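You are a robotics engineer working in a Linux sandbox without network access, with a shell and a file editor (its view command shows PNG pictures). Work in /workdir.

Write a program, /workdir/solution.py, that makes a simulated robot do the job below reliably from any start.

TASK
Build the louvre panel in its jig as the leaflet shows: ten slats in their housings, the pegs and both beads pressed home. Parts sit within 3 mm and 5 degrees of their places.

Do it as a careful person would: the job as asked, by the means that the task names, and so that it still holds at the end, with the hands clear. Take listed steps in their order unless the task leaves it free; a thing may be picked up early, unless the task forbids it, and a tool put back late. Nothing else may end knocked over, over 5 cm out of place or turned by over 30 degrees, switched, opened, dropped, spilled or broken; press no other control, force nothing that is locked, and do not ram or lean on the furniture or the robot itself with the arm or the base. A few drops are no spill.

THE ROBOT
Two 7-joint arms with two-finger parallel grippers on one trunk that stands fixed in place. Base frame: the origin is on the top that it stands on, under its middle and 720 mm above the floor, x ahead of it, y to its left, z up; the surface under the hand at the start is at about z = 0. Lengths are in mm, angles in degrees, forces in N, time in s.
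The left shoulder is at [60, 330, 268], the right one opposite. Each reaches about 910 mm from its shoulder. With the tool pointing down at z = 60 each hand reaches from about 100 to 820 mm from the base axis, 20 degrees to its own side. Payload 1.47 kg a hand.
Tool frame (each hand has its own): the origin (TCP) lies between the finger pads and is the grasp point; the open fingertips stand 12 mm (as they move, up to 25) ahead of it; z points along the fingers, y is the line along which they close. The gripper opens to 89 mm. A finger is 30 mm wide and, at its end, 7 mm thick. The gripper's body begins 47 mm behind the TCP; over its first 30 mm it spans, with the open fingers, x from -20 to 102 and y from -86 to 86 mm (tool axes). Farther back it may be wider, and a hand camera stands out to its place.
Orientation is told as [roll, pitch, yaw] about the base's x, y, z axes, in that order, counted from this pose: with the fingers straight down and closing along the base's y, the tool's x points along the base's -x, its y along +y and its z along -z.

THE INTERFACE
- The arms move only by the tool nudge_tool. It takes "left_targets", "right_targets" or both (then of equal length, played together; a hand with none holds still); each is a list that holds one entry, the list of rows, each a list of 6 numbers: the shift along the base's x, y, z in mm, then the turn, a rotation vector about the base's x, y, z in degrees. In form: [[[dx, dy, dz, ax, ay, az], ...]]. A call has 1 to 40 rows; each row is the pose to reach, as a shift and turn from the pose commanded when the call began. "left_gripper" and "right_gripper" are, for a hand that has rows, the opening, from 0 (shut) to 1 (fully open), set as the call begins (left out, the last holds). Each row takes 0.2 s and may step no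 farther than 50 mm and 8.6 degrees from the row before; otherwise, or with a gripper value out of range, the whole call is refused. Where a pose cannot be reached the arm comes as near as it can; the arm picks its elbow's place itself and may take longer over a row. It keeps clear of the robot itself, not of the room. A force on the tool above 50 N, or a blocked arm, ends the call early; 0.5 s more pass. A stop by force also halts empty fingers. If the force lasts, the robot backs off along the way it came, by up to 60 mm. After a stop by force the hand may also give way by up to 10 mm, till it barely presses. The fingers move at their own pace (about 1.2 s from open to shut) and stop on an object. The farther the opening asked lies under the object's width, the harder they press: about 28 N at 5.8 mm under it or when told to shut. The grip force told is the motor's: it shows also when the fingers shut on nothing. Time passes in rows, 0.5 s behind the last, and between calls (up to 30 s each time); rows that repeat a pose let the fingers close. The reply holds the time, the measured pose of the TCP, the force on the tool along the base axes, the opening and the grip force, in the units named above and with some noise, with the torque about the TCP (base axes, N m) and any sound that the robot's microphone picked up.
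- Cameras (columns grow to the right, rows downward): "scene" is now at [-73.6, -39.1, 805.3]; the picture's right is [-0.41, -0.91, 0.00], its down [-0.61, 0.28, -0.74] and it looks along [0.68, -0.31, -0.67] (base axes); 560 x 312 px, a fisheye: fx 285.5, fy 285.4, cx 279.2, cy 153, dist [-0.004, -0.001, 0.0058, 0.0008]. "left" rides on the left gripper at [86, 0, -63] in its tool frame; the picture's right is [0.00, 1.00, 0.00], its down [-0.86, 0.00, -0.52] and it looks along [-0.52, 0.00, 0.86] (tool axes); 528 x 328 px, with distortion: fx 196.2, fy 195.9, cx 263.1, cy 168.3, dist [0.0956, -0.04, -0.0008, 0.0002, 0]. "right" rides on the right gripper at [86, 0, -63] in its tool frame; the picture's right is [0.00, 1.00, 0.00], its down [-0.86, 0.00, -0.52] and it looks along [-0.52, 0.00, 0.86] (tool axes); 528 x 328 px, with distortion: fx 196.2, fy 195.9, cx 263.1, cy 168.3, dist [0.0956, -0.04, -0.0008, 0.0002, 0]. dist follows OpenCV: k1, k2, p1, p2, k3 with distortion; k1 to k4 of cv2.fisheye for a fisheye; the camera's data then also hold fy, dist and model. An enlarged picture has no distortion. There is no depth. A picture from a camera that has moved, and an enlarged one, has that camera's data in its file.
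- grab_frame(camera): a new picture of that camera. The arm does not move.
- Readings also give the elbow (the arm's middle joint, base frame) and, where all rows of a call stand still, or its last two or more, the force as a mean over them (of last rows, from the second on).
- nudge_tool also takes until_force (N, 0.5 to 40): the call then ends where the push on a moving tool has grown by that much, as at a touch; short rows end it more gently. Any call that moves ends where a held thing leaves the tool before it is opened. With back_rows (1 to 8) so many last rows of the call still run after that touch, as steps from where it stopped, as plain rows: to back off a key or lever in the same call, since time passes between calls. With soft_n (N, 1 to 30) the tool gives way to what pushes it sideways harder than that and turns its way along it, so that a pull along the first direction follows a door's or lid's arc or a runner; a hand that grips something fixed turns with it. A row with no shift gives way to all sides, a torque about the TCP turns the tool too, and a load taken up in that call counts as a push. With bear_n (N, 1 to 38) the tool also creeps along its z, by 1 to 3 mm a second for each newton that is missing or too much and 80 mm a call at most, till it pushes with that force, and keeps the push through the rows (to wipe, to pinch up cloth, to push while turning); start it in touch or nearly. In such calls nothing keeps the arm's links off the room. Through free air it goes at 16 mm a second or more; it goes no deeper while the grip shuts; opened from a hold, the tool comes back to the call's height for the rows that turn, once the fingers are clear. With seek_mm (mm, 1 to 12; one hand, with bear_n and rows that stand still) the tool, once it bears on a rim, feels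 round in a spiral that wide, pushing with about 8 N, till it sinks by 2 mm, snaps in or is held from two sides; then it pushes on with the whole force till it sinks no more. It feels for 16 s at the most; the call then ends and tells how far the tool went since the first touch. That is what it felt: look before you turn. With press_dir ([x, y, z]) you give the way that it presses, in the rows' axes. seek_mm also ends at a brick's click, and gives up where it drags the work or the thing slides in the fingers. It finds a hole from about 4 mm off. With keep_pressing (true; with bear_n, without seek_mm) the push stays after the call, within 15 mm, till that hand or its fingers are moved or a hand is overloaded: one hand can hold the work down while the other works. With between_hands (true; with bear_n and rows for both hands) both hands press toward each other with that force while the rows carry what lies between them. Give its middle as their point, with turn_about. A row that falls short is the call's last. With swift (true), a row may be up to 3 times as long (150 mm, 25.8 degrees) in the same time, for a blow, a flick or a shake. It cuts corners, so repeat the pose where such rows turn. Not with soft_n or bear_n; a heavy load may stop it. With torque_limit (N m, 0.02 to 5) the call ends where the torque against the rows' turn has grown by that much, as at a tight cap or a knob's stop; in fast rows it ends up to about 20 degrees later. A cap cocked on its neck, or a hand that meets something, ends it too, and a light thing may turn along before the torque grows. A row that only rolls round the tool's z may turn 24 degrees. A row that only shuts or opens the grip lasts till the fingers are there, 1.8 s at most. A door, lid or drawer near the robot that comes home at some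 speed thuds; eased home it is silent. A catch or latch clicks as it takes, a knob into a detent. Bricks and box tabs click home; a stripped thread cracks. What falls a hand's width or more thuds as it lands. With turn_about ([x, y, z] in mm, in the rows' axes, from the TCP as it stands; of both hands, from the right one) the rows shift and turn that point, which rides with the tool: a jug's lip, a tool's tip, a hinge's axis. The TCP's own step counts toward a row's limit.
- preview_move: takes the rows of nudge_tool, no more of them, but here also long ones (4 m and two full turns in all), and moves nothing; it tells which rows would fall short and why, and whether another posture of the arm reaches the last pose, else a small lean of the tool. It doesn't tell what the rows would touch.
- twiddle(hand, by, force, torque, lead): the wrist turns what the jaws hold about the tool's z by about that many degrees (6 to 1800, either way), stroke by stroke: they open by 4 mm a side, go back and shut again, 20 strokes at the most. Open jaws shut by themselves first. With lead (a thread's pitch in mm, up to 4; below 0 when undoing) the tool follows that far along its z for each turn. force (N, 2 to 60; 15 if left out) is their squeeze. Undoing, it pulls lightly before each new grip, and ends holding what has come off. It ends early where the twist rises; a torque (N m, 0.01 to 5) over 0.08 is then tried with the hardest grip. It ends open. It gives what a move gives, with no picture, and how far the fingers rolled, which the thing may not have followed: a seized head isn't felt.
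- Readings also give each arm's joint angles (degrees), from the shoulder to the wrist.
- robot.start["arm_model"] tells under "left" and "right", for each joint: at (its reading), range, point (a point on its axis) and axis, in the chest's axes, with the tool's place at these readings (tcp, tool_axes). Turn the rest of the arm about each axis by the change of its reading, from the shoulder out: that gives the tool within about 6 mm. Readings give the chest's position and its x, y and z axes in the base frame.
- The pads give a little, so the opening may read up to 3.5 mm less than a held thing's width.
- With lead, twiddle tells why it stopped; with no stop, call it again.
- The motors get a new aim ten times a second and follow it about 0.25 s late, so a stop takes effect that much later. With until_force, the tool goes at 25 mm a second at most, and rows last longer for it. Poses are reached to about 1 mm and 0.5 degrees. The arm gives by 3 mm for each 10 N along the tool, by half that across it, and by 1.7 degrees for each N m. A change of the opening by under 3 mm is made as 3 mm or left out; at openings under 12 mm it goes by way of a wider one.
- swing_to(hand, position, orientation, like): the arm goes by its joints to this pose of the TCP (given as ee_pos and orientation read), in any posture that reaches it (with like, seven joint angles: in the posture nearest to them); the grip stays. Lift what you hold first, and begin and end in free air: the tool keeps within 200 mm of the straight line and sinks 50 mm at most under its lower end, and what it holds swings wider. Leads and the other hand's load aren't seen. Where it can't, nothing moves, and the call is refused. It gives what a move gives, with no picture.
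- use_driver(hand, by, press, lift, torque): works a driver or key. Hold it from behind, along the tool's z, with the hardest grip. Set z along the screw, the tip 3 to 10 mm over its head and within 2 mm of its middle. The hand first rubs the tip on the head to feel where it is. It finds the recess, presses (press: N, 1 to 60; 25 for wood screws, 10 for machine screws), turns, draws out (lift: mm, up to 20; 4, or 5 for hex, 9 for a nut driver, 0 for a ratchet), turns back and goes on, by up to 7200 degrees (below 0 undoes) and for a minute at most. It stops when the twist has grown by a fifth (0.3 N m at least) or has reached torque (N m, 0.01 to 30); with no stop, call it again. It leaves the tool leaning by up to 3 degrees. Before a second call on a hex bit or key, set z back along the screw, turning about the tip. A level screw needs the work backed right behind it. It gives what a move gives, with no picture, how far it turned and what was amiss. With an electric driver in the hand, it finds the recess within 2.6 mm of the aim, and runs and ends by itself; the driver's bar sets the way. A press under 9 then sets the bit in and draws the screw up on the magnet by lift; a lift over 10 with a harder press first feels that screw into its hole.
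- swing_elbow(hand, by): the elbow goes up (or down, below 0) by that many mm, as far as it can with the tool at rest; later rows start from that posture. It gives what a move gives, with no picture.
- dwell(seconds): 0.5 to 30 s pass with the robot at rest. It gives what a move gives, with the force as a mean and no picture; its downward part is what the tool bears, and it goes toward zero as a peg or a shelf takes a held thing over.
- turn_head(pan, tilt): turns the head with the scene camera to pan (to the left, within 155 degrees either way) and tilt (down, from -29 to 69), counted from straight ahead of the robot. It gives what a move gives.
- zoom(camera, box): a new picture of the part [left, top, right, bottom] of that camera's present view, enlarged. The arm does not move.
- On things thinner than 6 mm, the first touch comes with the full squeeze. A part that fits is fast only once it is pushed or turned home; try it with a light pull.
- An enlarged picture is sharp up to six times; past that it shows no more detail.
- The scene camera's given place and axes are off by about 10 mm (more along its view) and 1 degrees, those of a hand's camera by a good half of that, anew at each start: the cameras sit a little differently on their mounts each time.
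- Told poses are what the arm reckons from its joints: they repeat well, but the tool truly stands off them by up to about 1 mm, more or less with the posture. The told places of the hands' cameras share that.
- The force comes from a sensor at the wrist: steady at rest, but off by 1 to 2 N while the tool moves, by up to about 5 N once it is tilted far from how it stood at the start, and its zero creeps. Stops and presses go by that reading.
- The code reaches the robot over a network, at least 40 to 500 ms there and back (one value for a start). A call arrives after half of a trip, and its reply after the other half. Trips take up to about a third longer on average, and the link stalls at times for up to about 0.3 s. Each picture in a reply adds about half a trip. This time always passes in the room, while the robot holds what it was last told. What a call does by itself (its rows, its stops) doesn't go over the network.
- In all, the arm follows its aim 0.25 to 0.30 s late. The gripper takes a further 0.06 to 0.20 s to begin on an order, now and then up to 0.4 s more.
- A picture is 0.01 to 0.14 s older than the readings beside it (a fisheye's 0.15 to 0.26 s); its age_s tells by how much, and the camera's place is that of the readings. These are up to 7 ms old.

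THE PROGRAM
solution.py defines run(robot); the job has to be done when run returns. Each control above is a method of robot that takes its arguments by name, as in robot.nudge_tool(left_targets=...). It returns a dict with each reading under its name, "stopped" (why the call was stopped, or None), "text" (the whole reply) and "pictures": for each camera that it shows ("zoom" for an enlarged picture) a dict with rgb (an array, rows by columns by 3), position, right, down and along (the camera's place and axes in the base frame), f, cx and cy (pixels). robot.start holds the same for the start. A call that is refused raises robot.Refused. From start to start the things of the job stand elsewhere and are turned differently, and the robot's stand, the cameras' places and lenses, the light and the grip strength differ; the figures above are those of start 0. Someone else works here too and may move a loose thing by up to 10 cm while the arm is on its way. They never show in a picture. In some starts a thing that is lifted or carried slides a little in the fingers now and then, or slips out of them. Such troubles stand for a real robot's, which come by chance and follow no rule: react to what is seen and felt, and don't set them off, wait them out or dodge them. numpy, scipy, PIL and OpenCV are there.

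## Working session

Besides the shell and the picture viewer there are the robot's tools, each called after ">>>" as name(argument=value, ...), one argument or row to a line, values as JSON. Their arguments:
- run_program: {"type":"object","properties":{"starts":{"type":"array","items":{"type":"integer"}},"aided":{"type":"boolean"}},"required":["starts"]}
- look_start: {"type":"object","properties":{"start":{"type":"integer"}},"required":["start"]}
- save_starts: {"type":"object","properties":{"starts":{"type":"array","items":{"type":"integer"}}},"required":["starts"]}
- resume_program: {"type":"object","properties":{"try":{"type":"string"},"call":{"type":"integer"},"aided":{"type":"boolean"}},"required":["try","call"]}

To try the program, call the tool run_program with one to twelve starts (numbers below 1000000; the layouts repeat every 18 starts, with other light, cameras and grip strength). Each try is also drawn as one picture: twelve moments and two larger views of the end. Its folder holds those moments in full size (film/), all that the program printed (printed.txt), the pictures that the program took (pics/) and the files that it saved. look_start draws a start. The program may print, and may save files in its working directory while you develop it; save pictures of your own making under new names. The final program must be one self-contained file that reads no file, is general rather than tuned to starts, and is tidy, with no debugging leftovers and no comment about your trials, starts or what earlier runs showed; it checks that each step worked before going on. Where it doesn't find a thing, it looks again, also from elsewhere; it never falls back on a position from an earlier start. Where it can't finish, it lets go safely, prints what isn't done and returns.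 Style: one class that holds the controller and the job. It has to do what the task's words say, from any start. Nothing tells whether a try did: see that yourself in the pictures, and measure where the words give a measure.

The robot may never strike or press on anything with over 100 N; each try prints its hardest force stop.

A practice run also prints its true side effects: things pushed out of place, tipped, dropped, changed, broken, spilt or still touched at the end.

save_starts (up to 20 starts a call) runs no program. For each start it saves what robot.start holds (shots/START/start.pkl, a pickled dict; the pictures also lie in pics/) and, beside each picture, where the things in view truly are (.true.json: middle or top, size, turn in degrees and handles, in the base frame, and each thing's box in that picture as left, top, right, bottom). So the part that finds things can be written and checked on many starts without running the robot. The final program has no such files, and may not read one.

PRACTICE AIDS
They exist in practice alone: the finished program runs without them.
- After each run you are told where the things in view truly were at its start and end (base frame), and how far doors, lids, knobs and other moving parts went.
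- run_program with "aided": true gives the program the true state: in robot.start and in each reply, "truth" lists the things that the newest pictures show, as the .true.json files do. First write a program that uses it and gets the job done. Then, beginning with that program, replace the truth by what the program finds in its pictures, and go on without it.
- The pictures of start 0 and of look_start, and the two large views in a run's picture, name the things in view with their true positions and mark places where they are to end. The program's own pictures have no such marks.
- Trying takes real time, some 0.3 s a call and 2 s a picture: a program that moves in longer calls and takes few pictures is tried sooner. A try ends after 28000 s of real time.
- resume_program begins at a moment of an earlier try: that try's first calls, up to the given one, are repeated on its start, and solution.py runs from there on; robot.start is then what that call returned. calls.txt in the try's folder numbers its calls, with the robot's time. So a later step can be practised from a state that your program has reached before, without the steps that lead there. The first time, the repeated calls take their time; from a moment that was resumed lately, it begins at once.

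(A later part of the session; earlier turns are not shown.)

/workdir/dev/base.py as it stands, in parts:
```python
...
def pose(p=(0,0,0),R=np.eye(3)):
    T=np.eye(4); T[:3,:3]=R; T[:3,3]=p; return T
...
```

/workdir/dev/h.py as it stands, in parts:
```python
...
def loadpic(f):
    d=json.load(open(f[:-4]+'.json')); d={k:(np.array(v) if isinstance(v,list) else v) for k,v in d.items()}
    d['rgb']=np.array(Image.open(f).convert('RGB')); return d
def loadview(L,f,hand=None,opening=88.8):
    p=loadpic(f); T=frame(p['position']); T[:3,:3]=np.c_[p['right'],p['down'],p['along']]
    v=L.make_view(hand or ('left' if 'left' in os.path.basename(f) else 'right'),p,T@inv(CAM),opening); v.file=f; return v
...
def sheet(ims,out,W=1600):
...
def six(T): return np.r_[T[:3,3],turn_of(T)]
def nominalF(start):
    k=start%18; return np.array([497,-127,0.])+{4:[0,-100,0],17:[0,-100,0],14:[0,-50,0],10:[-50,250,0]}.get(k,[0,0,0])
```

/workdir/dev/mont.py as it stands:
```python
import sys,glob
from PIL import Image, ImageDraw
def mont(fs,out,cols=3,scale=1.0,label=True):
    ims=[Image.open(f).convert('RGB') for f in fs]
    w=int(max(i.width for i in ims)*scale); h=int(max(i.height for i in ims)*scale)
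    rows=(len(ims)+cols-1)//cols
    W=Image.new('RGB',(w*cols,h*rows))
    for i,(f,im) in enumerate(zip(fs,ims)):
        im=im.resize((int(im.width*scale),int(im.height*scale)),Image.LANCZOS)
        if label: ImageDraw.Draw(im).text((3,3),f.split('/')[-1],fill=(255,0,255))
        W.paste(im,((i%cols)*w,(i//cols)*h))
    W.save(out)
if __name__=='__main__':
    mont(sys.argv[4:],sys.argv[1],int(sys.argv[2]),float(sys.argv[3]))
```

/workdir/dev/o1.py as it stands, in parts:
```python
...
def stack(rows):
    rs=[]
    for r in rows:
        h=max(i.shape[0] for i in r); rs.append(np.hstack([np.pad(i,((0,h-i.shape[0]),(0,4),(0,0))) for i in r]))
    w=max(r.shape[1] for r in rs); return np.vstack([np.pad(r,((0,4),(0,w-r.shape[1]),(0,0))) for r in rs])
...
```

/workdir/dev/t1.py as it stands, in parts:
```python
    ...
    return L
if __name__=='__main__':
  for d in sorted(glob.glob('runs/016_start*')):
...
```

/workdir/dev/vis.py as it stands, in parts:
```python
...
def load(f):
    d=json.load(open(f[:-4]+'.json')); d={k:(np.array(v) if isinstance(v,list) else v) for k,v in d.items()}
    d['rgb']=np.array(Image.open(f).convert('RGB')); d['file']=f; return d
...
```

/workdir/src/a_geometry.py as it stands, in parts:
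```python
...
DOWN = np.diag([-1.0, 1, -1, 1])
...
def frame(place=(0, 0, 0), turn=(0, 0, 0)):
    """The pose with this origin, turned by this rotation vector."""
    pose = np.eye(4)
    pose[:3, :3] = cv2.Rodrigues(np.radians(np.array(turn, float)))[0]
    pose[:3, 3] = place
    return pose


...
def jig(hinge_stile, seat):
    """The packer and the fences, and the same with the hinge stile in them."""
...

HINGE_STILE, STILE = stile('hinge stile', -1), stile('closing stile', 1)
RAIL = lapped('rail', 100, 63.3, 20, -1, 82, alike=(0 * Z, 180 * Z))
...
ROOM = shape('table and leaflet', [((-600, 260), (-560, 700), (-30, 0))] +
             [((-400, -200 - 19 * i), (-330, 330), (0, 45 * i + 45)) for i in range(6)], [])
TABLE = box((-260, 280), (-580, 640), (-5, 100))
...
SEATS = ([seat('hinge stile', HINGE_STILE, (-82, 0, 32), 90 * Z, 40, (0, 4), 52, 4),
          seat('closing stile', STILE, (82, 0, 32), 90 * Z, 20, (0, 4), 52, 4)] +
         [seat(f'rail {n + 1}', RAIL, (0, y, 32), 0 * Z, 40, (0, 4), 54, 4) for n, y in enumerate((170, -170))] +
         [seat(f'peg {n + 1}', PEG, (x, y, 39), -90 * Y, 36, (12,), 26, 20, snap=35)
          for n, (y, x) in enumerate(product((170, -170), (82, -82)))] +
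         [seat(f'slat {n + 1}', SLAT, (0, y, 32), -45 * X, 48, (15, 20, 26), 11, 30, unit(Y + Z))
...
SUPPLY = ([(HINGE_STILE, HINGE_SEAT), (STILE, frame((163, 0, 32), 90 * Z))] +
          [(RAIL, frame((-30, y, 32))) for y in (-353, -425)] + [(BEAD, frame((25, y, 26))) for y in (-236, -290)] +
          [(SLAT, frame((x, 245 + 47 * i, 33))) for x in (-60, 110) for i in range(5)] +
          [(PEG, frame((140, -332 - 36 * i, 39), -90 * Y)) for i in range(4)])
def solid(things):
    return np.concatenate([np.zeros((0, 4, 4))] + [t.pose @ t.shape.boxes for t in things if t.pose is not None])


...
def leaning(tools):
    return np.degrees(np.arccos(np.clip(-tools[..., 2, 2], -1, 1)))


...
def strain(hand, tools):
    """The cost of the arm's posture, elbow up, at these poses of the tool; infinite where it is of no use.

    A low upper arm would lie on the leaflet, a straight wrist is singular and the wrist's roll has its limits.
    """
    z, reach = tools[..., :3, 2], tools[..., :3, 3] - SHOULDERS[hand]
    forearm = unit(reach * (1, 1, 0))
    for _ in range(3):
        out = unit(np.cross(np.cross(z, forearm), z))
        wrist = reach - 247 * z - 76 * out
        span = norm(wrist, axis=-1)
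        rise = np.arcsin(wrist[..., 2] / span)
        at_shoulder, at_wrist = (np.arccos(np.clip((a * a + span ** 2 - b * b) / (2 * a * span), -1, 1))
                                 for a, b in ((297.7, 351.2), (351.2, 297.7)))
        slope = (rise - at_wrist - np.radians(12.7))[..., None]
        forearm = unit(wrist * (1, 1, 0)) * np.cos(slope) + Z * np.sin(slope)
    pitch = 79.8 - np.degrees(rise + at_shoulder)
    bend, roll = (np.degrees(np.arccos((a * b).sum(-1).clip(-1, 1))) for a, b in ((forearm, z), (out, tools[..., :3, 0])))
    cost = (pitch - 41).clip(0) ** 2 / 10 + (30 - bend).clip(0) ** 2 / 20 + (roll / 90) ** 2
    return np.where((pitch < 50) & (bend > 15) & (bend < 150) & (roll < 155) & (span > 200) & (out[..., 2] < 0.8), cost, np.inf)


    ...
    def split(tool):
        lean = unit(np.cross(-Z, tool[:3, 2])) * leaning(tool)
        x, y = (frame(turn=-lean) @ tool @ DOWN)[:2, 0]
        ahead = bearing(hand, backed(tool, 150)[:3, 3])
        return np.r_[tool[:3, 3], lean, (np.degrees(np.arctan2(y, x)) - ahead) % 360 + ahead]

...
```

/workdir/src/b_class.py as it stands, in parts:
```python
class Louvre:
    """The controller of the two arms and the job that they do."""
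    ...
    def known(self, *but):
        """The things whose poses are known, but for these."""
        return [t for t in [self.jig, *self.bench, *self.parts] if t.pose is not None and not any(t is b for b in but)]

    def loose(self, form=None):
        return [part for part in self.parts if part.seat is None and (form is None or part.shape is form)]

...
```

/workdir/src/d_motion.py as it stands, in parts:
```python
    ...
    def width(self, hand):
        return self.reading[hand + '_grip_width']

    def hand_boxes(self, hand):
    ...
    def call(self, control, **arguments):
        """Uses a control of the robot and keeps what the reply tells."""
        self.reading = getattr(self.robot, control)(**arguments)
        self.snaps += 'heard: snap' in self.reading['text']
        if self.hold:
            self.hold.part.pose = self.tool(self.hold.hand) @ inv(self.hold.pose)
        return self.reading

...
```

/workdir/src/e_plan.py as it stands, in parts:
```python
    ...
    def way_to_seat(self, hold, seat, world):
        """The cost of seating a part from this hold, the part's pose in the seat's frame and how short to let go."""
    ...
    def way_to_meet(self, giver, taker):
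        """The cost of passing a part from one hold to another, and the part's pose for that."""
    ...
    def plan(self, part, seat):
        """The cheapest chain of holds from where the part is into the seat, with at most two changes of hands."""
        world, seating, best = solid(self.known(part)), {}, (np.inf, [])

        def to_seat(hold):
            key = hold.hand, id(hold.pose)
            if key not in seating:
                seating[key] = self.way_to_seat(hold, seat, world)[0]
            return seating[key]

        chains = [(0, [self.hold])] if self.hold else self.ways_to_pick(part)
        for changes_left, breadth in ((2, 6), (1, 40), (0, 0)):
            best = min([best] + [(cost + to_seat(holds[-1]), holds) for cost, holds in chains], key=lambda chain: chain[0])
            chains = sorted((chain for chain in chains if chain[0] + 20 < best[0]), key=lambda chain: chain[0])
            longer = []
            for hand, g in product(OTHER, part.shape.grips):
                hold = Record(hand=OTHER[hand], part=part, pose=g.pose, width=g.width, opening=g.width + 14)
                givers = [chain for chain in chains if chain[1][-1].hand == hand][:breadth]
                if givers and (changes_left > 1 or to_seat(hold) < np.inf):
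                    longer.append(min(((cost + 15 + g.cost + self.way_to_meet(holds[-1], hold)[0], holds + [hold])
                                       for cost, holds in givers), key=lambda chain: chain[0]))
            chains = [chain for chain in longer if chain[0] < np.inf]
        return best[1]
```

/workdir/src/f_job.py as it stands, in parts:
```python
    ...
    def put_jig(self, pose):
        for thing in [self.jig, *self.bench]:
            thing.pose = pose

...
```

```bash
        home, way = self.jig.pose @ seat.pose, self.jig.pose[:3, :3] @ seat.way
        out = (part.pose - home)[:3, 3] @ way
        entered = out < seat.play and same(part.shape, frame(-out * way) @ part.pose, home, 3, 10 if seat.play > 10 else 3)
        return out if entered else np.inf

    def check_seat(self, part, seat, hand):
        """Measures a part that should be in the seat."""
        home = self.jig.pose @ seat.pose
        views = self.look_at(hand, home[:3, 3], 70 + part.shape.half.max() / 2, zoom=self.closely(part))
        self.track_frame(views, home[:3, 3])
        axes = frame(home[:3, 3], np.degrees(np.cross(Z, seat.way)) * np.pi / 4 / np.sin(np.pi / 4))
        part.pose = self.jig.pose @ seat.pose
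        if self.refit(part, views, (1, 1, 4, 1, 1, 1), axes, IN_SEAT) < self.SEEN:
            self.lose(part)
            raise RuntimeError(f'the {part.shape.name} is not in its place')

    def press(self, part, seat, force):
        """Presses on the part's middle with shut fingers; returns the hand that did it."""
        way = self.jig.pose[:3, :3] @ seat.way
        top = part.pose[:3, 3] + way * (21 if part.shape is PEG else part.shape.half[2])
        lean = unit(np.cross(Z, way)) * np.degrees(np.arccos(way[2]))
        tools = [(hand, backed(pointing(top, yaw, lean), tip_reach(0))) for hand in OTHER
                 for yaw in ((0, 180) if part.shape is SLAT else (90, 180, 270))]
        hand, tool = min(tools, key=lambda option: strain(*option))
        self.travel(hand, backed(tool, 40), 0)
        self.move(hand, backed(tool, 12), step=10)
        if self.move(hand, backed(tool, -self.proud(part, seat) - 4), step=2, until_force=3):
            self.move(hand, rest=20, bear_n=force, soft_n=2)
        self.shift(hand, 75 * way, step=15)
        return hand

    def drive_home(self, part, seat):
        """Finishes a part that has entered its seat."""
        if seat.snap:
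            snaps = self.snaps
            hand = self.press(part, seat, seat.snap)
            if self.snaps == snaps:
                self.check_seat(part, seat, hand)
                raise RuntimeError('it did not snap in')
        elif self.proud(part, seat) > 2:
            self.check_seat(part, seat, self.press(part, seat, 6))
            if self.proud(part, seat) > 2:
                raise RuntimeError('it is not home')
        part.pose, part.seat = self.jig.pose @ seat.pose, seat

    # The job

    def advance(self, seat):
        """Takes the next step towards filling the seat."""
        if self.hold:
            holds = self.plan(self.hold.part, seat)
            if not holds:
                return self.lay_down()
            return self.hand_over(holds[1]) if len(holds) > 1 else self.insert(seat)
        parts = self.loose(seat.shape)
        for part in parts:
            if part.pose is None and not part.sought:
                return self.find(part)
        parts = [part for part in parts if part.pose is not None]
        for part in parts:
            if self.proud(part, seat) < np.inf:
                return self.drive_home(part, seat)
        home = self.jig.pose @ seat.pose
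        for part in sorted(parts, key=lambda part: norm((part.pose - home)[:3, 3]) - 20 * part.pose[2, 3]):
            if part.shape is PEG:
                part.pose = along(apply(part.pose, [[0 * X, X + 1e-3 * Y]]))[0]
            holds = self.plan(part, seat)
            if holds:
                return self.pick(holds[0])
        for part in self.loose(seat.shape):
            part.sought = False
            if part.pose is not None:
                self.lose(part)
        raise RuntimeError(f'no {seat.shape.name} can be taken')

    def fill(self, seat):
        """Works on the seat till it is filled or too much has gone wrong; returns whether it is filled."""
        troubles = 0
        for _ in range(40):
            try:
                self.advance(seat)
            except (RuntimeError, self.robot.Refused) as trouble:
                print(f'{seat.name}: {trouble}')
                troubles += 1
                if self.hold and troubles % 3 == 0:
                    with suppress(RuntimeError, self.robot.Refused):
                        self.lay_down()
            if self.filled(seat) or troubles == 9:
                break
        return self.filled(seat)

    def build(self):
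        try:
            self.set_up()
            all(self.fill(seat) for seat in SEATS)
        except (RuntimeError, self.robot.Refused) as trouble:
            print(f'Stopped: {trouble}')
        with suppress(RuntimeError, self.robot.Refused):
            if self.hold:
                self.lay_down()
            for hand in OTHER:
                self.park(hand)
        missing = [seat.name for seat in SEATS if not self.filled(seat)]
        print('Not done: ' + ', '.join(missing) if missing else 'The panel is built.')


def run(robot):
    Louvre(robot).build()
E
cat > dev/z_log.py <<'E'


# ---- development only ----
import sys, time, functools, traceback, pickle
np.set_printoptions(precision=1, suppress=True, linewidth=220)
_depth = [0]
def _six(T): return np.r_[T[:3, 3], turn_of(T)]
def _say(*a): print(' ' * _depth[0] + ' '.join(str(x) for x in a), file=_LOG)
def _true(self, part):
    ts = [t for t in getattr(self, '_truth', []) if part.shape.name.split()[-1] in t['name'] and (('hinge' in t['name']) == ('hinge' in part.shape.name))]
    if not ts or part.pose is None: return ''
    t = min(ts, key=lambda t: norm(np.array(t['centre']) - part.pose[:3, 3]))
    return 'err %s yaw %s tilt %s' % (part.pose[:3, 3] - t['centre'], t.get('yaw'), t.get('tilt'))
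def _desc(x):
    if isinstance(x, Record):
        if hasattr(x, 'hand') and hasattr(x, 'part'): return '%s grip %s w%.0f o%.0f of %s' % (x.hand, _six(x.pose @ DOWN), x.width, x.opening, _desc(x.part))
        if hasattr(x, 'hover'): return x.name
        if hasattr(x, 'shape'): return '%s@%s' % (x.shape.name, None if x.pose is None else _six(x.pose))
        return '.'
    if isinstance(x, list): return '[%d]' % len(x)
    if isinstance(x, np.ndarray): return str(_six(x)) if x.shape == (4, 4) else (str(x) if x.size < 7 else '..')
    if isinstance(x, float): return '%.2f' % x
    return str(x)
def _wrap(name, before=True, after=None):
    f = getattr(Louvre, name)
    @functools.wraps(f)
    def g(self, *a, **k):
        if before: _say('>', name, *map(_desc, a), 't=%.0f' % self.reading['clock'])
        _depth[0] += 1; t0 = time.process_time()
        try: r = f(self, *a, **k)
        except RuntimeError as e:
            if before: _say('!!', name, e)
            raise
        finally: _depth[0] -= 1
        if after: after(self, r, time.process_time() - t0, *a, **k)
        return r
    setattr(Louvre, name, g)
for _n in ('pick', 'hand_over', 'insert', 'lay_down', 'press', 'find', 'fill'): _wrap(_n)
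_wrap('calibrate', True, lambda s, r, t, h: _say('mount', r, _six(s.mount[h]), 'jig', _six(s.jig.pose), 'cast', s.cast[h] * 100))
_wrap('search', False, lambda s, r, t, p, v, reg: _say('search %.2f' % r, _desc(p), _true(s, p) if p.shape is not LOADED_JIG else '', '%.1fs' % t))
_wrap('refit', False, lambda s, r, t, p, v, *a: _say('refit %.2f last %.2f' % (r, s.agreement([p], v[-1:])), _desc(p), _true(s, p), '#%d' % s._calls))
_wrap('track_load', False, lambda s, r, t, v: _say(' held', _six(s.hold.pose @ DOWN)))
_wrap('track_frame', False, lambda s, r, t, *a: _say('frame %.2f' % r, np.round(_six(s.jig.pose)[[0, 1, 5]], 2).tolist()))
_wrap('take_stock', False, lambda s, r, t, v, reg: _say('stock', ' '.join('%s:%s' % (p.shape.name[:4], '-' if p.pose is None else '%.2f' % s.agreement([p], v)) for p in s.loose()), '%.1fs' % t))
_wrap('plan', False, lambda s, r, t, p, seat: (len(r) != 1 or t > 2) and _say('plan', _desc(p), '%.1fs' % t, *['\n      %s %s w%.0f' % (h.hand, _six(h.pose @ DOWN), h.width) for h in r]))
_wrap('check_seat', False, lambda s, r, t, p, seat, h: _say('proud %.1f' % s.proud(p, seat)))
def _called(s, r, t, control, **k):
    s._calls = getattr(s, '_calls', 0) + 1
    if r.get('truth') is not None and control == 'grab_frame': s._truth = r['truth']
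    if control == 'nudge_tool':
        h = 'left' if 'left_targets' in k else 'right'
        J = np.round(r[h + '_joint angles']).astype(int)
        extra = [l for l in r['text'].split('\n') if not l.startswith(('left', 'right', 'chest', 'head', 'clock', 'stopped'))]
        opts = {a: b for a, b in k.items() if a in ('until_force', 'bear_n', 'seek_mm')}
        if opts or r['stopped'] or extra or J[1] > 49 or J[5] < 12 or abs(J[6]) > 165 or k.get(h + '_gripper') == 0:
            _say('.', '#%d' % s._calls, h[0], opts or '', r[h + '_ee_pos'], 'F', r[h + '_contact_force'], 'w', r[h + '_grip_width'], 'J', J.tolist(),
                 (r['stopped'] or '').replace('stopped in ', '').replace('the force on the tool changed by as much as was asked', 'TOUCH')[:70], extra or '')
_wrap('call', False, _called)
def run(robot):
    global _LOG
    _LOG = open('log.txt', 'w', buffering=1)
    L = Louvre(robot)
    try: _main(L)
    except Exception:
        traceback.print_exc(file=_LOG); print(traceback.format_exc()[-600:])
    _say('END t=%.0f calls %d cpu %.0f' % (L.reading['clock'], L._calls, time.process_time()))
def _main(L): L.build()
E
cat > build.sh <<'E'
#!/bin/bash
# build.sh [extra dev files...]
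cd /workdir; cat src/[a-y]_*.py "$@" > solution.py; python3 -c "import solution" && wc -l solution.py; rm -rf __pycache__
E
chmod +x build.sh; ./build.sh dev/z_log.py
```

```text
1251 solution.py
```

```bash
cd /workdir && cat > dev/p1.py <<'E'
from h import *
def world(st=1):
    class R: start=pickle.load(open(f'/workdir/shots/{st}/start.pkl','rb'))
    L=Louvre(R); L.put_jig(frame(nominalF(st)))
    L.parts=[Record(shape=f,pose=L.jig.pose@p,seat=None) for f,p in SUPPLY]
    return L
def upto(L,name):
    for s in SEATS:
        if s.name==name: return s
        p=L.loose(s.shape)[-1]; p.seat=s; p.pose=L.jig.pose@s.pose
def show(tag,L,p,s):
    t=time.time(); r=L.plan(p,s)
    out='%-22s %.1fs '%(tag,time.time()-t)
    for i,h in enumerate(r):
        out+='| %s %s w%.0f '%(h.hand[0],np.round(six(h.pose@DOWN)).astype(int).tolist(),h.width)
        if i: c,M=L.way_to_meet(r[i-1],h); out+='(c%.0f lean %.0f) '%(c,leaning(M@h.pose))
    if r: c,_,sh=L.way_to_seat(r[-1],s,solid(L.known(p))); out+='put %.1f short %d'%(c,sh)
    print(out)
if __name__=='__main__':
  for st in (1,4,10):
    print('layout',st)
    for s in SEATS[1:]:
        if s.name[:4]=='slat' and s.name not in('slat 1','slat 2','slat 10'): continue
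        L=world(st); upto(L,s.name); show(s.name,L,L.loose(s.shape)[-1],s)
  def case(name,pose,st=1,tag=''):
    L=world(st); s=upto(L,name); p=L.loose(s.shape)[0]; p.pose=pose; show(name+tag,L,p,s)
  case('closing stile',frame((720,-91,18),90*Z)@frame(turn=90*X),tag=' side')
  case('closing stile',frame((720,-91,18),90*Z)@frame(turn=-90*X),tag=' side2')
  case('closing stile',frame((660,-127,32),270*Z),tag=' 180')
  case('closing stile',frame((660,-127,32),90*Z)@frame(turn=180*X),tag=' upside')
  for n in('rail 1','rail 2'): case(n,frame((467,-480,35))@frame(turn=90*X),tag=' side')
  for n in('peg 1','peg 4'): case(n,frame((600,-540,20),30*Z)@frame(turn=-4.4*Y),tag=' lying')
  case('peg 1',frame((500,-100,23),30*Z)@frame(turn=-4.4*Y),tag=' lying on packer')
  case('slat 8',frame((597,233,29.5),10*Z)@frame(turn=90*X),tag=' flat')
  case('slat 8',frame((497,400,3),40*Z)@frame(turn=90*X),tag=' flat table')
  case('bead 1',frame((497,-500,24),10*Z)@frame(turn=180*X),tag=' upside')
  case('bead 2',frame((497,-500,28),10*Z)@frame(turn=90*X),tag=' side')
E
python3 dev/p1.py
```

```text
layout 1
closing stile          0.1s | r [0, 0, 22, 0, 0, 180] w36 put 0.6 short 0
rail 1                 0.1s | r [0, 0, 22, 0, 0, 180] w40 put 0.2 short 0
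rail 2                 0.1s | r [0, 0, 22, 0, 0, 180] w40 put 0.0 short 0
peg 1                  0.1s | r [36, 0, 0, 127, 0, 127] w13 put 0.2 short 12
peg 2                  0.1s | r [36, 0, 0, 127, 0, 127] w13 put 0.0 short 12
peg 3                  0.1s | r [36, 0, 0, 127, 0, 127] w13 put 0.0 short 12
peg 4                  0.1s | r [36, 0, 0, 127, 0, 127] w13 put 0.0 short 12
slat 1                 0.1s | l [0, 0, 38, 0, 0, 180] w6 put 5.9 short 26
slat 2                 0.1s | l [0, 0, 34, 0, 0, 180] w6 put 0.2 short 15
slat 10                0.3s | r [0, 0, 34, 0, 0, 180] w6 put 0.4 short 15
bead 1                 0.1s | r [0, 0, 26, 0, 0, 180] w26 put 1.6 short 0
bead 2                 0.1s | r [0, 0, 26, 0, 0, 180] w26 put 1.5 short 0
layout 4
closing stile          0.2s | r [0, 0, 22, 0, 0, 180] w36 put 0.8 short 0
rail 1                 0.2s | r [0, 0, 22, 0, 0, 180] w40 put 0.1 short 0
rail 2                 0.1s | r [0, 0, 22, 0, 0, 180] w40 put 0.0 short 0
peg 1                  0.1s | r [36, 0, 0, 101, 42, 101] w13 put 0.0 short 12
peg 2                  0.1s | r [36, 0, 0, 101, 42, 101] w13 put 0.0 short 12
peg 3                  0.1s | r [36, 0, 0, 101, 42, 101] w13 put 0.0 short 12
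peg 4                  0.1s | r [36, 0, 0, 127, 0, 127] w13 put 0.0 short 12
slat 1                 0.1s | l [0, 0, 38, 0, 0, 180] w6 put 5.8 short 26
slat 2                 0.1s | l [0, 0, 34, 0, 0, 180] w6 put 0.1 short 15
slat 10                0.3s | r [0, 0, 34, 0, 0, 180] w6 put 0.3 short 15
bead 1                 0.1s | r [0, 0, 26, 0, 0, 180] w26 put 1.8 short 0
bead 2                 0.1s | r [0, 0, 26, 0, 0, 180] w26 put 1.7 short 0
layout 10
closing stile          0.2s | l [0, 0, 22, 0, 0, 0] w36 put 0.5 short 0
rail 1                 1.8s 
rail 2                 0.2s | r [0, 0, 22, 0, 0, 180] w40 put 0.2 short 0
peg 1                  0.8s 
peg 2                  0.1s | r [38, 3, 3, 89, 48, 115] w13 put 0.2 short 12
peg 3                  0.1s | r [36, 0, 0, 127, 0, 127] w13 put 0.0 short 12
peg 4                  0.1s | r [36, 0, 0, 127, 0, 127] w13 put 0.0 short 12
slat 1                 0.2s | l [0, 0, 38, 0, 0, 180] w6 put 6.1 short 26
slat 2                 0.1s | l [0, 0, 34, 0, 0, 180] w6 put 0.4 short 15
slat 10                0.1s | l [0, 0, 34, 0, 0, 180] w6 put 0.2 short 15
bead 1                 0.2s | r [0, 0, 26, 0, 0, 180] w26 put 2.2 short 0
bead 2                 0.3s | r [0, 0, 26, 0, 0, 180] w26 put 1.1 short 0
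closing stile side     0.0s 
closing stile side2    0.0s 
closing stile 180      0.1s | r [0, 0, 22, 0, 0, 180] w36 put 0.6 short 0
closing stile upside   2.3s | r [-38, 0, -22, 180, 0, 0] w36 | l [40, 0, 22, 0, 20, 0] w36 (c5 lean 89) put 0.9 short 0
rail 1 side            2.0s | r [20, 25, 0, 0, 127, 127] w34 | l [-20, 0, 22, 0, 0, 180] w40 (c5 lean 64) put 0.1 short 0
rail 2 side            4.0s | r [20, 25, 0, 0, 127, 127] w34 | l [-20, 0, -22, 0, -180, 0] w40 (c3 lean 45) | r [20, 0, 22, 0, 0, 180] w40 (c7 lean 85) put 0.0 short 0
peg 1 lying            0.4s | r [-13, 0, 23, 0, 0, 180] w8 | l [36, 0, 0, 101, 42, 101] w13 (c3 lean 48) put 0.0 short 12
peg 4 lying            0.4s | r [-13, 0, 23, 0, 0, 180] w8 | l [38, 3, 3, 89, 48, 115] w13 (c2 lean 43) put 4.7 short 12
peg 1 lying on packer  1.0s | r [-13, 0, 23, 0, 0, 180] w8 | l [36, 0, 0, 101, 42, 101] w13 (c3 lean 48) put 0.0 short 12
slat 8 flat            1.8s | l [20, 18, 0, 0, 127, 127] w36 | r [-20, 0, 34, 0, 0, 180] w6 (c2 lean 47) put 0.4 short 15
slat 8 flat table      1.8s | l [20, 22, 0, 0, 127, 127] w36 | r [-20, 0, 34, 0, 0, 180] w6 (c2 lean 46) put 0.4 short 15
bead 1 upside          2.4s | r [0, 0, -18, 0, -180, 0] w26 | l [-76, 0, 26, 0, 0, 180] w26 (c7 lean 100) put 1.5 short 0
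bead 2 side            2.6s | r [38, 30, 4, 0, 127, 127] w10 | l [0, 0, 26, 0, 0, 180] w26 (c4 lean 63) put 1.2 short 0
```

```bash
cd /workdir && grep -h "blocked\|passed its" runs/01[0-8]*/log.txt runs/01[0-8]*/printed.txt 2>/dev/null | cut -c1-230 | sort -u | head -12; python3 dev/mont.py pics/m.png 3 1 runs/016_start0/pics/000_scene.png $(ls runs/016_start0/pics/*_right.png | sed -n '5,6p') runs/016_start10/pics/000_scene.png $(ls runs/016_start10/pics/*_right.png | sed -n '6p') $(ls runs/016_start10/pics/*_left.png | sed -n '5p')  runs/016_start17/pics/000_scene.png $(ls runs/016_start17/pics/*_right.png | sed -n '6p') runs/016_start11/pics/000_scene.png
```

```text
 r [418.0, -199.5, 73.1] [0.0, 0.0, -90.2] F [-0.5, 0.2, 0.4] T [-0.04, -0.07, 0.0] w 0.0 22.7 J [11, 0, 9, 147, 0, 34, -70] row 2 (right hand): the force on the tool passed its limit a ['stops so far: 1, the hardest at 50 N']
 r [446.2, 256.9, 108.0] [-0.1, -0.1, 179.8] F [0.5, -0.6, -0.7] T [0.07, 0.07, 0.01] w 39.6 27.1 J [40, 64, 41, 47, -37, 79, 70] row 12 (right hand): the arm was blocked (upper arm on somet ['the right upper arm leant on somethin
 r [598.6, -753.1, 104.1] [-0.2, -0.4, -169.9] F [-0.3, 0.2, 0.2] T [-0.02, -0.04, 0.0] w 42.0 0.0 J [-30, 53, -14, 59, 12, 69, -53] row 8 (right hand): the arm was blocked (upper arm on someth ['the right upper arm leant on somet
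 r [600.9, -750.2, 106.1] [-0.2, 0.1, -169.2] F [-0.1, 0.0, -0.2] T [0.02, 0.0, 0.0] w 41.6 0.0 J [-29, 53, -16, 60, 13, 69, -55] row 9 (right hand): the arm was blocked (upper arm on someth ['the right upper arm leant on somethin
 r [600.9, -755.0, 97.9] [-0.1, -0.3, -169.8] F [-0.7, 0.5, -0.1] T [-0.04, -0.08, -0.02] w 42.0 0.1 J [-31, 54, -14, 58, 12, 69, -53] row 3 (right hand): the arm was blocked (upper arm on someth ['the right upper arm leant on som
 r [601.2, -124.1, 115.9] [-0.2, -28.9, 180.0] F [0.0, -0.3, -0.1] T [0.04, 0.01, -0.02] w 0.0 23.2 J [21, 57, -9, 49, 15, 103, 14] row 5 (right hand): the arm was blocked (upper arm on someth ['the right upper arm leant on someth
 r [602.3, -750.7, 110.6] [-0.1, 0.2, -169.1] F [-0.2, 0.1, -0.1] T [-0.01, -0.02, -0.01] w 41.2 0.1 J [-29, 53, -16, 59, 13, 70, -55] row 2 (right hand): the arm was blocked (upper arm on someth ['the right upper arm leant on som
 r [602.9, -124.0, 116.0] [-0.3, -28.4, -179.4] F [0.2, -0.2, -0.1] T [0.02, 0.03, -0.01] w 0.0 21.9 J [18, 57, -2, 49, 10, 102, 16] row 5 (right hand): the arm was blocked (upper arm on someth ['the right upper arm leant on somet
 r [607.3, 113.1, 175.6] [-0.5, 0.1, 179.8] F [0.3, -0.4, -0.1] T [0.06, 0.04, 0.01] w 60.0 0.0 J [28, 63, 37, 34, -32, 88, 48] row 15 (right hand): the arm was blocked (upper arm on somet ['the right upper arm leant on something,
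 r [638.3, -724.8, 175.1] [0.6, 0.4, 179.8] F [0.0, -0.1, -0.3] T [0.02, 0.0, -0.02] w 25.9 0.0 J [-30, 56, -11, 42, 9, 82, -37] row 1 (right hand): the arm was blocked (upper arm on someth ['the right upper arm leant on something
grip r [527.4, -396.5, 59.1] [0.0, 0.1, 179.8] F [-0.1, 1.2, 1.9] T [-0.09, 0.13, 0.0] w 0.0 21.8 J [-1, 16, -7, 128, 3, 36, -10] row 1 (right hand): the force on the tool passed its limit a ['stops so far: 1, the hardest at 50 N'
grip r [528.9, -395.0, 59.1] [0.0, 0.0, -179.7] F [-0.6, 2.0, 1.9] T [-0.06, 0.01, 0.01] w 0.0 13.7 J [-1, 16, -7, 127, 3, 37, -11] row 1 (right hand): the force on the tool passed its limit a ['stops so far: 2, the hardest at 50 
```

View /workdir/pics/m.png

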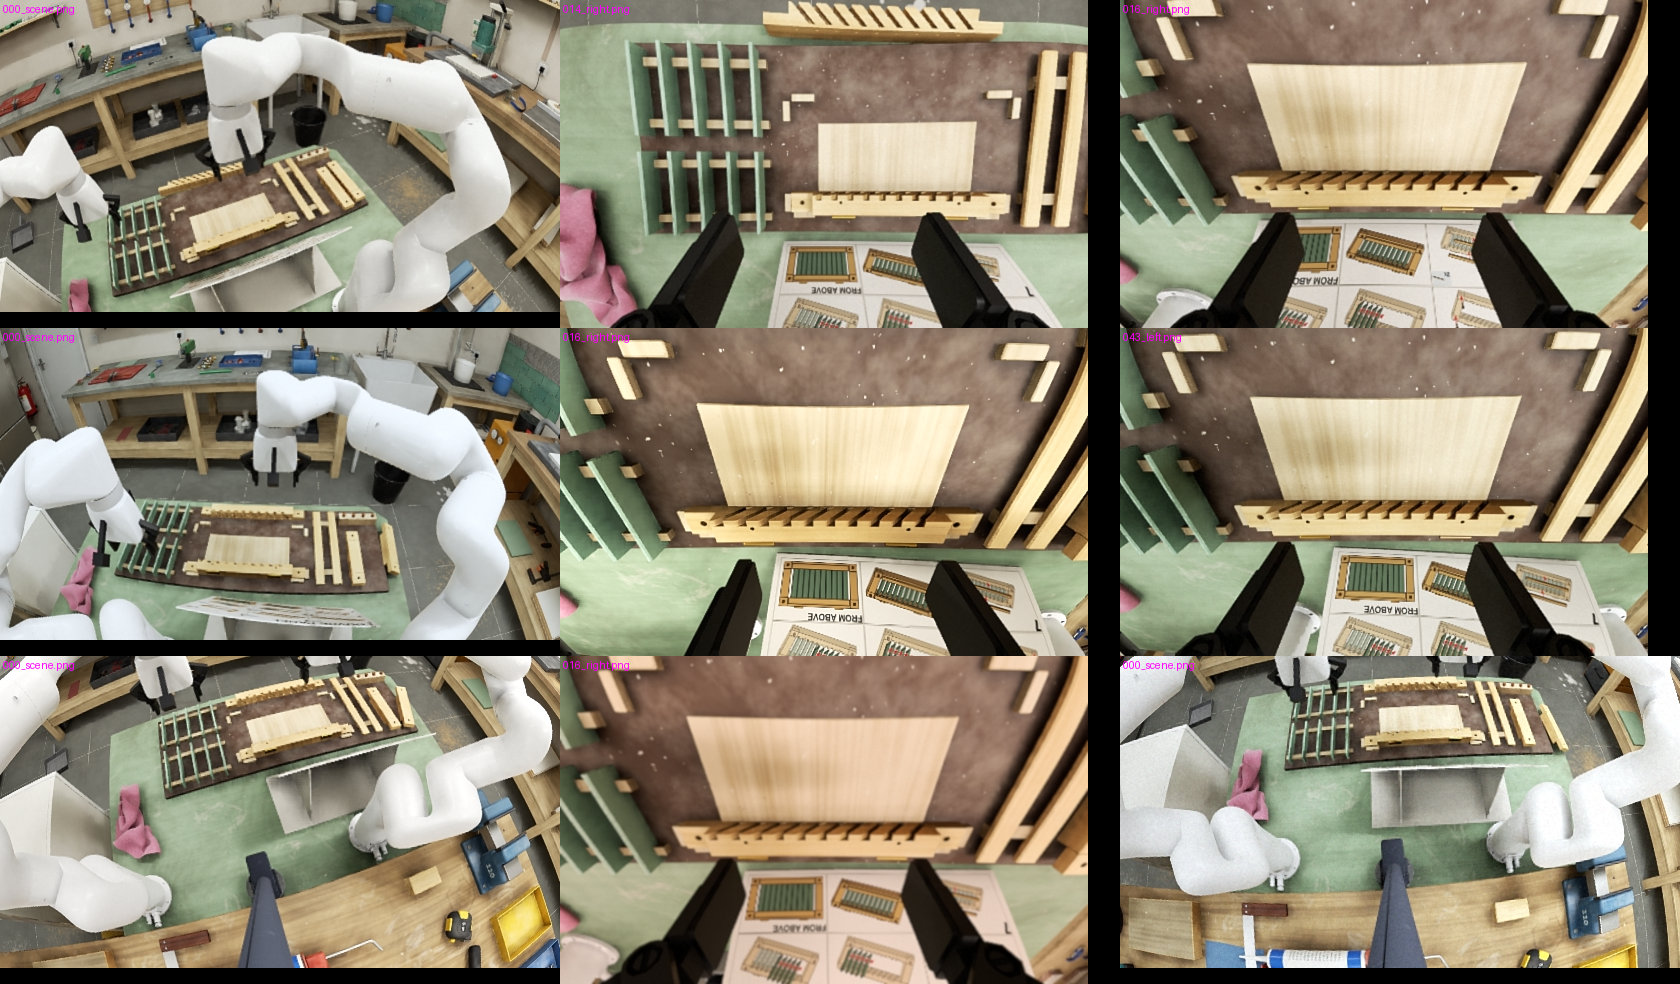

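```bash
cd /workdir && cat > dev/l1.py <<'E'
from h import *
ims=[]
for st in range(18):
    ds=[d for d in glob.glob('runs/01[56]_start*') if int(d.split('start')[1])%18==st]
    fs=sorted(glob.glob(ds[0]+'/pics/*_right.png'))[1:7]; F=nominalF(st)
    f=min(fs[:4],key=lambda f:abs(loadpic(f)['position'][1]-F[1]+60)); p=loadpic(f)
    xs,ys=np.meshgrid(np.arange(-100,-260,-2.),np.arange(400,-400,-2.),indexing='ij')
    P=np.stack([xs+F[0],ys+F[1],0*xs],-1)-p['position']
    q=np.stack([P@p['right'],P@p['down'],P@p['along']],-1).reshape(-1,3)
    K=np.array([[p['f'],0,p['cx']],[0,p['fy'],p['cy']],[0,0,1]])
    uv=cv2.projectPoints(q,np.zeros(3),np.zeros(3),K,np.array(p['dist'],float))[0].reshape(*xs.shape,2).astype(np.float32)
    im=cv2.remap(p['rgb'],uv,None,cv2.INTER_LINEAR)
    for x in(-150,-200): im[(-100-x)//2,::4]=(255,0,0)
    for y in(-300,-200,-100,0,100,200,300): im[::4,(400-y)//2]=(0,0,255)
    cv2.putText(im,str(st),(2,14),0,.5,(255,255,0),1); ims.append(im)
sheet(ims,'pics/l1.png',1210)
E
python3 dev/l1.py
```

```text
(no output)
```

View /workdir/pics/l1.png

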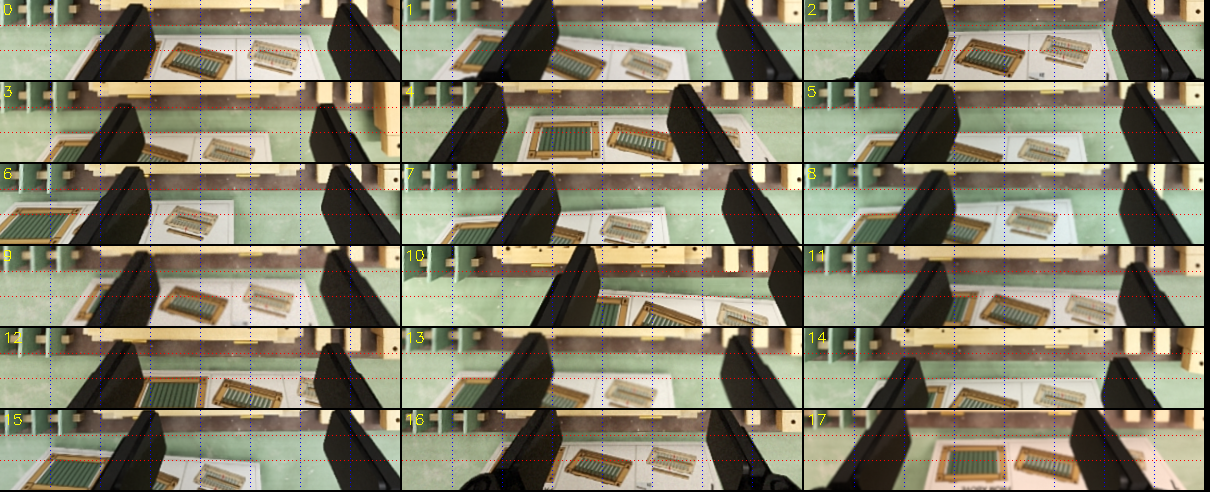

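```bash
cd /workdir && python3 - <<'E'
a=open('src/a_geometry.py').read()
a=a.replace("((-400, -200 - 19 * i), (-330, 330), (0, 45 * i + 45))","((-400, -158 - 19 * i), (-320, 380), (0, 45 * i + 45))")
a=a.replace("cost = (pitch - 41).clip(0) ** 2 / 10 + (30","cost = (pitch - 41).clip(0) ** 2 / 10 + 6 * (pitch - 48).clip(0) + (30")
a=a.replace("(pitch < 50) &","(pitch < 57) &")
open('src/a_geometry.py','w').write(a)
e=open('src/e_plan.py').read()
e=e.replace("((2, 6), (1, 40), (0, 0))","((2, 24), (1, 40), (0, 0))")
open('src/e_plan.py','w').write(e)
E
python3 dev/p1.py | sed -n '27,32p;40,60p'
```

```text
layout 10
closing stile          0.2s | l [0, 0, 22, 0, 0, 0] w36 put 0.5 short 0
rail 1                 6.0s | r [22, 0, 21, 31, 0, 177] w40 | l [-42, 0, 21, 0, -20, 0] w40 (c3 lean 20) put 0.0 short 0
rail 2                 0.2s | r [0, 0, 22, 0, 0, 180] w40 put 0.2 short 0
peg 1                  4.2s | r [38, 6, 6, 79, 52, 124] w13 put 62.2 short 12
peg 2                  0.1s | r [38, 3, 3, 89, 48, 115] w13 put 0.2 short 12
closing stile side     6.6s | r [-80, 30, 0, -89, -16, 16] w34 | l [76, 0, 22, 0, 0, 0] w36 (c2 lean 39) put 2.0 short 0
closing stile side2    6.6s | r [-80, -30, 0, -21, -116, 116] w34 | l [40, 0, 22, 31, 0, 177] w36 (c2 lean 47) put 1.7 short 0
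closing stile 180      0.2s | r [0, 0, 22, 0, 0, 180] w36 put 0.6 short 0
closing stile upside   10.9s | r [-38, 0, -22, 180, 0, 0] w36 | l [40, 0, 22, 0, 20, 0] w36 (c5 lean 89) put 0.9 short 0
rail 1 side            6.4s | r [20, 25, 0, 0, 127, 127] w34 | l [-20, 0, 22, 0, 0, 180] w40 (c5 lean 64) put 0.1 short 0
rail 2 side            8.6s | r [20, 25, 0, 0, 127, 127] w34 | l [-20, 0, -22, 0, -180, 0] w40 (c3 lean 45) | r [20, 0, 22, 0, 0, 180] w40 (c7 lean 85) put 0.0 short 0
peg 1 lying            0.4s | r [-13, 0, 23, 0, 0, 180] w8 | l [36, 0, 0, 101, 42, 101] w13 (c3 lean 48) put 0.0 short 12
peg 4 lying            0.4s | r [-13, 0, 23, 0, 0, 180] w8 | l [38, 3, 3, 89, 48, 115] w13 (c2 lean 43) put 4.7 short 12
peg 1 lying on packer  0.9s | r [-13, 0, 23, 0, 0, 180] w8 | l [36, 0, 0, 101, 42, 101] w13 (c3 lean 48) put 0.0 short 12
slat 8 flat            3.9s | l [20, 18, 0, 0, 127, 127] w36 | r [-20, 0, 34, 0, 0, 180] w6 (c2 lean 47) put 0.4 short 15
slat 8 flat table      3.0s | l [20, 22, 0, 0, 127, 127] w36 | r [-20, 0, 34, 0, 0, 180] w6 (c2 lean 46) put 0.4 short 15
bead 1 upside          7.4s | r [0, 0, -18, 0, -180, 0] w26 | l [-76, 0, 26, 0, 0, 180] w26 (c7 lean 100) put 1.5 short 0
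bead 2 side            8.9s | r [38, 30, 4, 0, 127, 127] w10 | l [0, 0, 26, 0, 0, 180] w26 (c4 lean 63) put 1.2 short 0
```

```bash
cd /workdir && ./build.sh dev/z_log.py
```

```text
1251 solution.py
```

>>> run_program(
  starts=[1],
  aided=true,
)

```text
start 1: the program crashed; ended at 16 s after 6 calls; force stops 0; side effects: none; picture: runs/020_start1/film.png
truly, at the start (base frame, mm): closing stile middle [660.0, -127.0, 32.0], turned 90.0 degrees; louvre rail middle [442.0, -576.0, 32.0], turned 109.0 degrees; louvre rail middle [467.0, -480.0, 32.0], turned 90.0 degrees; louvre slat middle [607.0, 118.0, 33.0], turned 90.0 degrees; louvre slat middle [607.0, 165.0, 33.0], turned 90.0 degrees; louvre slat middle [607.0, 212.0, 33.0], turned 90.0 degrees; louvre slat middle [607.0, 259.0, 33.0], turned 90.0 degrees; louvre slat middle [607.0, 306.0, 33.0], turned 90.0 degrees; louvre slat middle [437.0, 118.0, 33.0], turned 90.0 degrees; louvre slat middle [437.0, 165.0, 33.0], turned 90.0 degrees; louvre slat middle [437.0, 212.0, 33.0], turned 90.0 degrees; louvre slat middle [437.0, 259.0, 33.0], turned 90.0 degrees; louvre slat middle [437.0, 306.0, 33.0], turned 90.0 degrees; cover bead middle [522.0, -417.0, 26.0], turned -180.0 degrees; oak peg middle [637.0, -567.0, 39.0], turned 90.0 degrees; oak peg middle [637.0, -531.0, 39.0], turned 90.0 degrees
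truly, at the end (base frame, mm): closing stile middle [660.0, -127.0, 32.0], turned 90.0 degrees; louvre rail middle [442.0, -576.0, 32.0], turned 109.0 degrees; louvre rail middle [467.0, -480.0, 32.0], turned 90.0 degrees; louvre slat middle [607.0, 118.0, 33.0], turned 90.0 degrees; louvre slat middle [607.0, 165.0, 33.0], turned 90.0 degrees; louvre slat middle [607.0, 212.0, 33.0], turned 90.0 degrees; louvre slat middle [607.0, 259.0, 33.0], turned 90.0 degrees; louvre slat middle [607.0, 306.0, 33.0], turned 90.0 degrees; louvre slat middle [437.0, 118.0, 33.0], turned 90.0 degrees; louvre slat middle [437.0, 165.0, 33.0], turned 90.0 degrees; louvre slat middle [437.0, 212.0, 33.0], turned 90.0 degrees; louvre slat middle [437.0, 259.0, 33.0], turned 90.0 degrees; louvre slat middle [437.0, 306.0, 33.0], turned 90.0 degrees; cover bead middle [522.0, -417.0, 26.0], turned -180.0 degrees; oak peg middle [637.0, -567.0, 39.0], turned 90.0 degrees; oak peg middle [637.0, -531.0, 39.0], turned 90.0 degrees
on.py", line 449, in see
    views = [self.make_view(hand, picture)]
             ~~~~~~~~~~~~~~^^^^^^^^^^^^^^^
  File "solution.py", line 471, in make_view
    hands = grown(np.concatenate([self.hand_boxes(hand)[:-1], self.hand_boxes(OTHER[hand])]), 2)
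                                  ~~~~~~~~~~~~~~~^^^^^^
  File "solution.py", line 693, in hand_boxes
    return self.tool(hand) @ gripper(self.width(hand))
           ~~~~~~~~~^^^^^^
  File "solution.py", line 685, in tool
    pose = frame(self.reading[hand + '_ee_pos'])
                 ~~~~~~~~~~~~^^^^^^^^^^^^^^^^^^
KeyError: 'right_ee_pos'

Traceback (most recent call last):
  File "solution.py", line 1250, in run
    _say('END t=%.0f calls %d cpu %.0f' % (L.reading['clock'], L._calls, time.process_time()))
                                           ~~~~~~~~~^^^^^^^^^
KeyError: 'clock'
```

```bash
cd /workdir && python3 - <<'E'
a=open('src/d_motion.py').read()
a=a.replace('''        self.reading = getattr(self.robot, control)(**arguments)
        self.snaps += 'heard: snap' in self.reading['text']
''','''        reply = getattr(self.robot, control)(**arguments)
        self.reading = {**self.reading, **reply}
        self.snaps += 'heard: snap' in reply['text']
''').replace("        return self.reading\n","        return reply\n")
open('src/d_motion.py','w').write(a)
E
./build.sh dev/z_log.py
```

```text
1252 solution.py
```

>>> run_program(
  starts=[1],
  aided=true,
)

```text
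start 1: the program ran to its end; ended at 2983 s after 1265 calls; force stops 0; side effects: none; picture: runs/021_start1/film.png
truly, at the start (base frame, mm): closing stile middle [660.0, -127.0, 32.0], turned 90.0 degrees; louvre rail middle [442.0, -576.0, 32.0], turned 109.0 degrees; louvre rail middle [467.0, -480.0, 32.0], turned 90.0 degrees; louvre slat middle [607.0, 118.0, 33.0], turned 90.0 degrees; louvre slat middle [607.0, 165.0, 33.0], turned 90.0 degrees; louvre slat middle [607.0, 212.0, 33.0], turned 90.0 degrees; louvre slat middle [607.0, 259.0, 33.0], turned 90.0 degrees; louvre slat middle [607.0, 306.0, 33.0], turned 90.0 degrees; louvre slat middle [437.0, 118.0, 33.0], turned 90.0 degrees; louvre slat middle [437.0, 165.0, 33.0], turned 90.0 degrees; louvre slat middle [437.0, 212.0, 33.0], turned 90.0 degrees; louvre slat middle [437.0, 259.0, 33.0], turned 90.0 degrees; louvre slat middle [437.0, 306.0, 33.0], turned 90.0 degrees; cover bead middle [522.0, -417.0, 26.0], turned -180.0 degrees; oak peg middle [637.0, -567.0, 39.0], turned 90.0 degrees; oak peg middle [637.0, -531.0, 39.0], turned 90.0 degrees
truly, at the end (base frame, mm): closing stile middle [580.0, -127.0, 32.0], turned 90.0 degrees; louvre rail middle [496.0, -297.0, 32.0], turned 90.0 degrees; louvre rail middle [497.0, 45.0, 32.0], turned 89.0 degrees; louvre slat middle [607.0, 118.0, 33.0], turned 90.0 degrees; louvre slat middle [607.0, 165.0, 33.0], turned 90.0 degrees; louvre slat middle [607.0, 212.0, 33.0], turned 90.0 degrees; louvre slat middle [607.0, 259.0, 33.0], turned 90.0 degrees; louvre slat middle [607.0, 306.0, 33.0], turned 90.0 degrees; louvre slat middle [437.0, 118.0, 33.0], turned 90.0 degrees; louvre slat middle [437.0, 165.0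, 33.0], turned 90.0 degrees; louvre slat middle [437.0, 212.0, 33.0], turned 90.0 degrees; louvre slat middle [437.0, 259.0, 33.0], turned 90.0 degrees; louvre slat middle [437.0, 306.0, 33.0], turned 90.0 degrees; cover bead middle [522.0, -417.0, 26.0], turned -180.0 degrees; oak peg middle [637.0, -567.0, 39.0], turned 90.0 degrees; oak peg middle [637.0, -531.0, 39.0], turned 90.0 degrees
rail 2: the rail is not where it was
A peg is nowhere to be seen.
peg 1: the peg is not where it was
peg 1: the peg is not where it was
A peg is nowhere to be seen.
peg 1: the peg is not where it was
A peg is nowhere to be seen.
peg 1: the peg is not where it was
peg 1: the peg is not where it was
peg 1: the peg is not where it was
A peg is nowhere to be seen.
peg 1: the peg is not where it was
peg 1: the peg is not where it was
peg 1: the peg is not where it was
Not done: peg 1, peg 2, peg 3, peg 4, slat 1, slat 2, slat 3, slat 4, slat 5, slat 6, slat 7, slat 8, slat 9, slat 10, bead 1, bead 2
```

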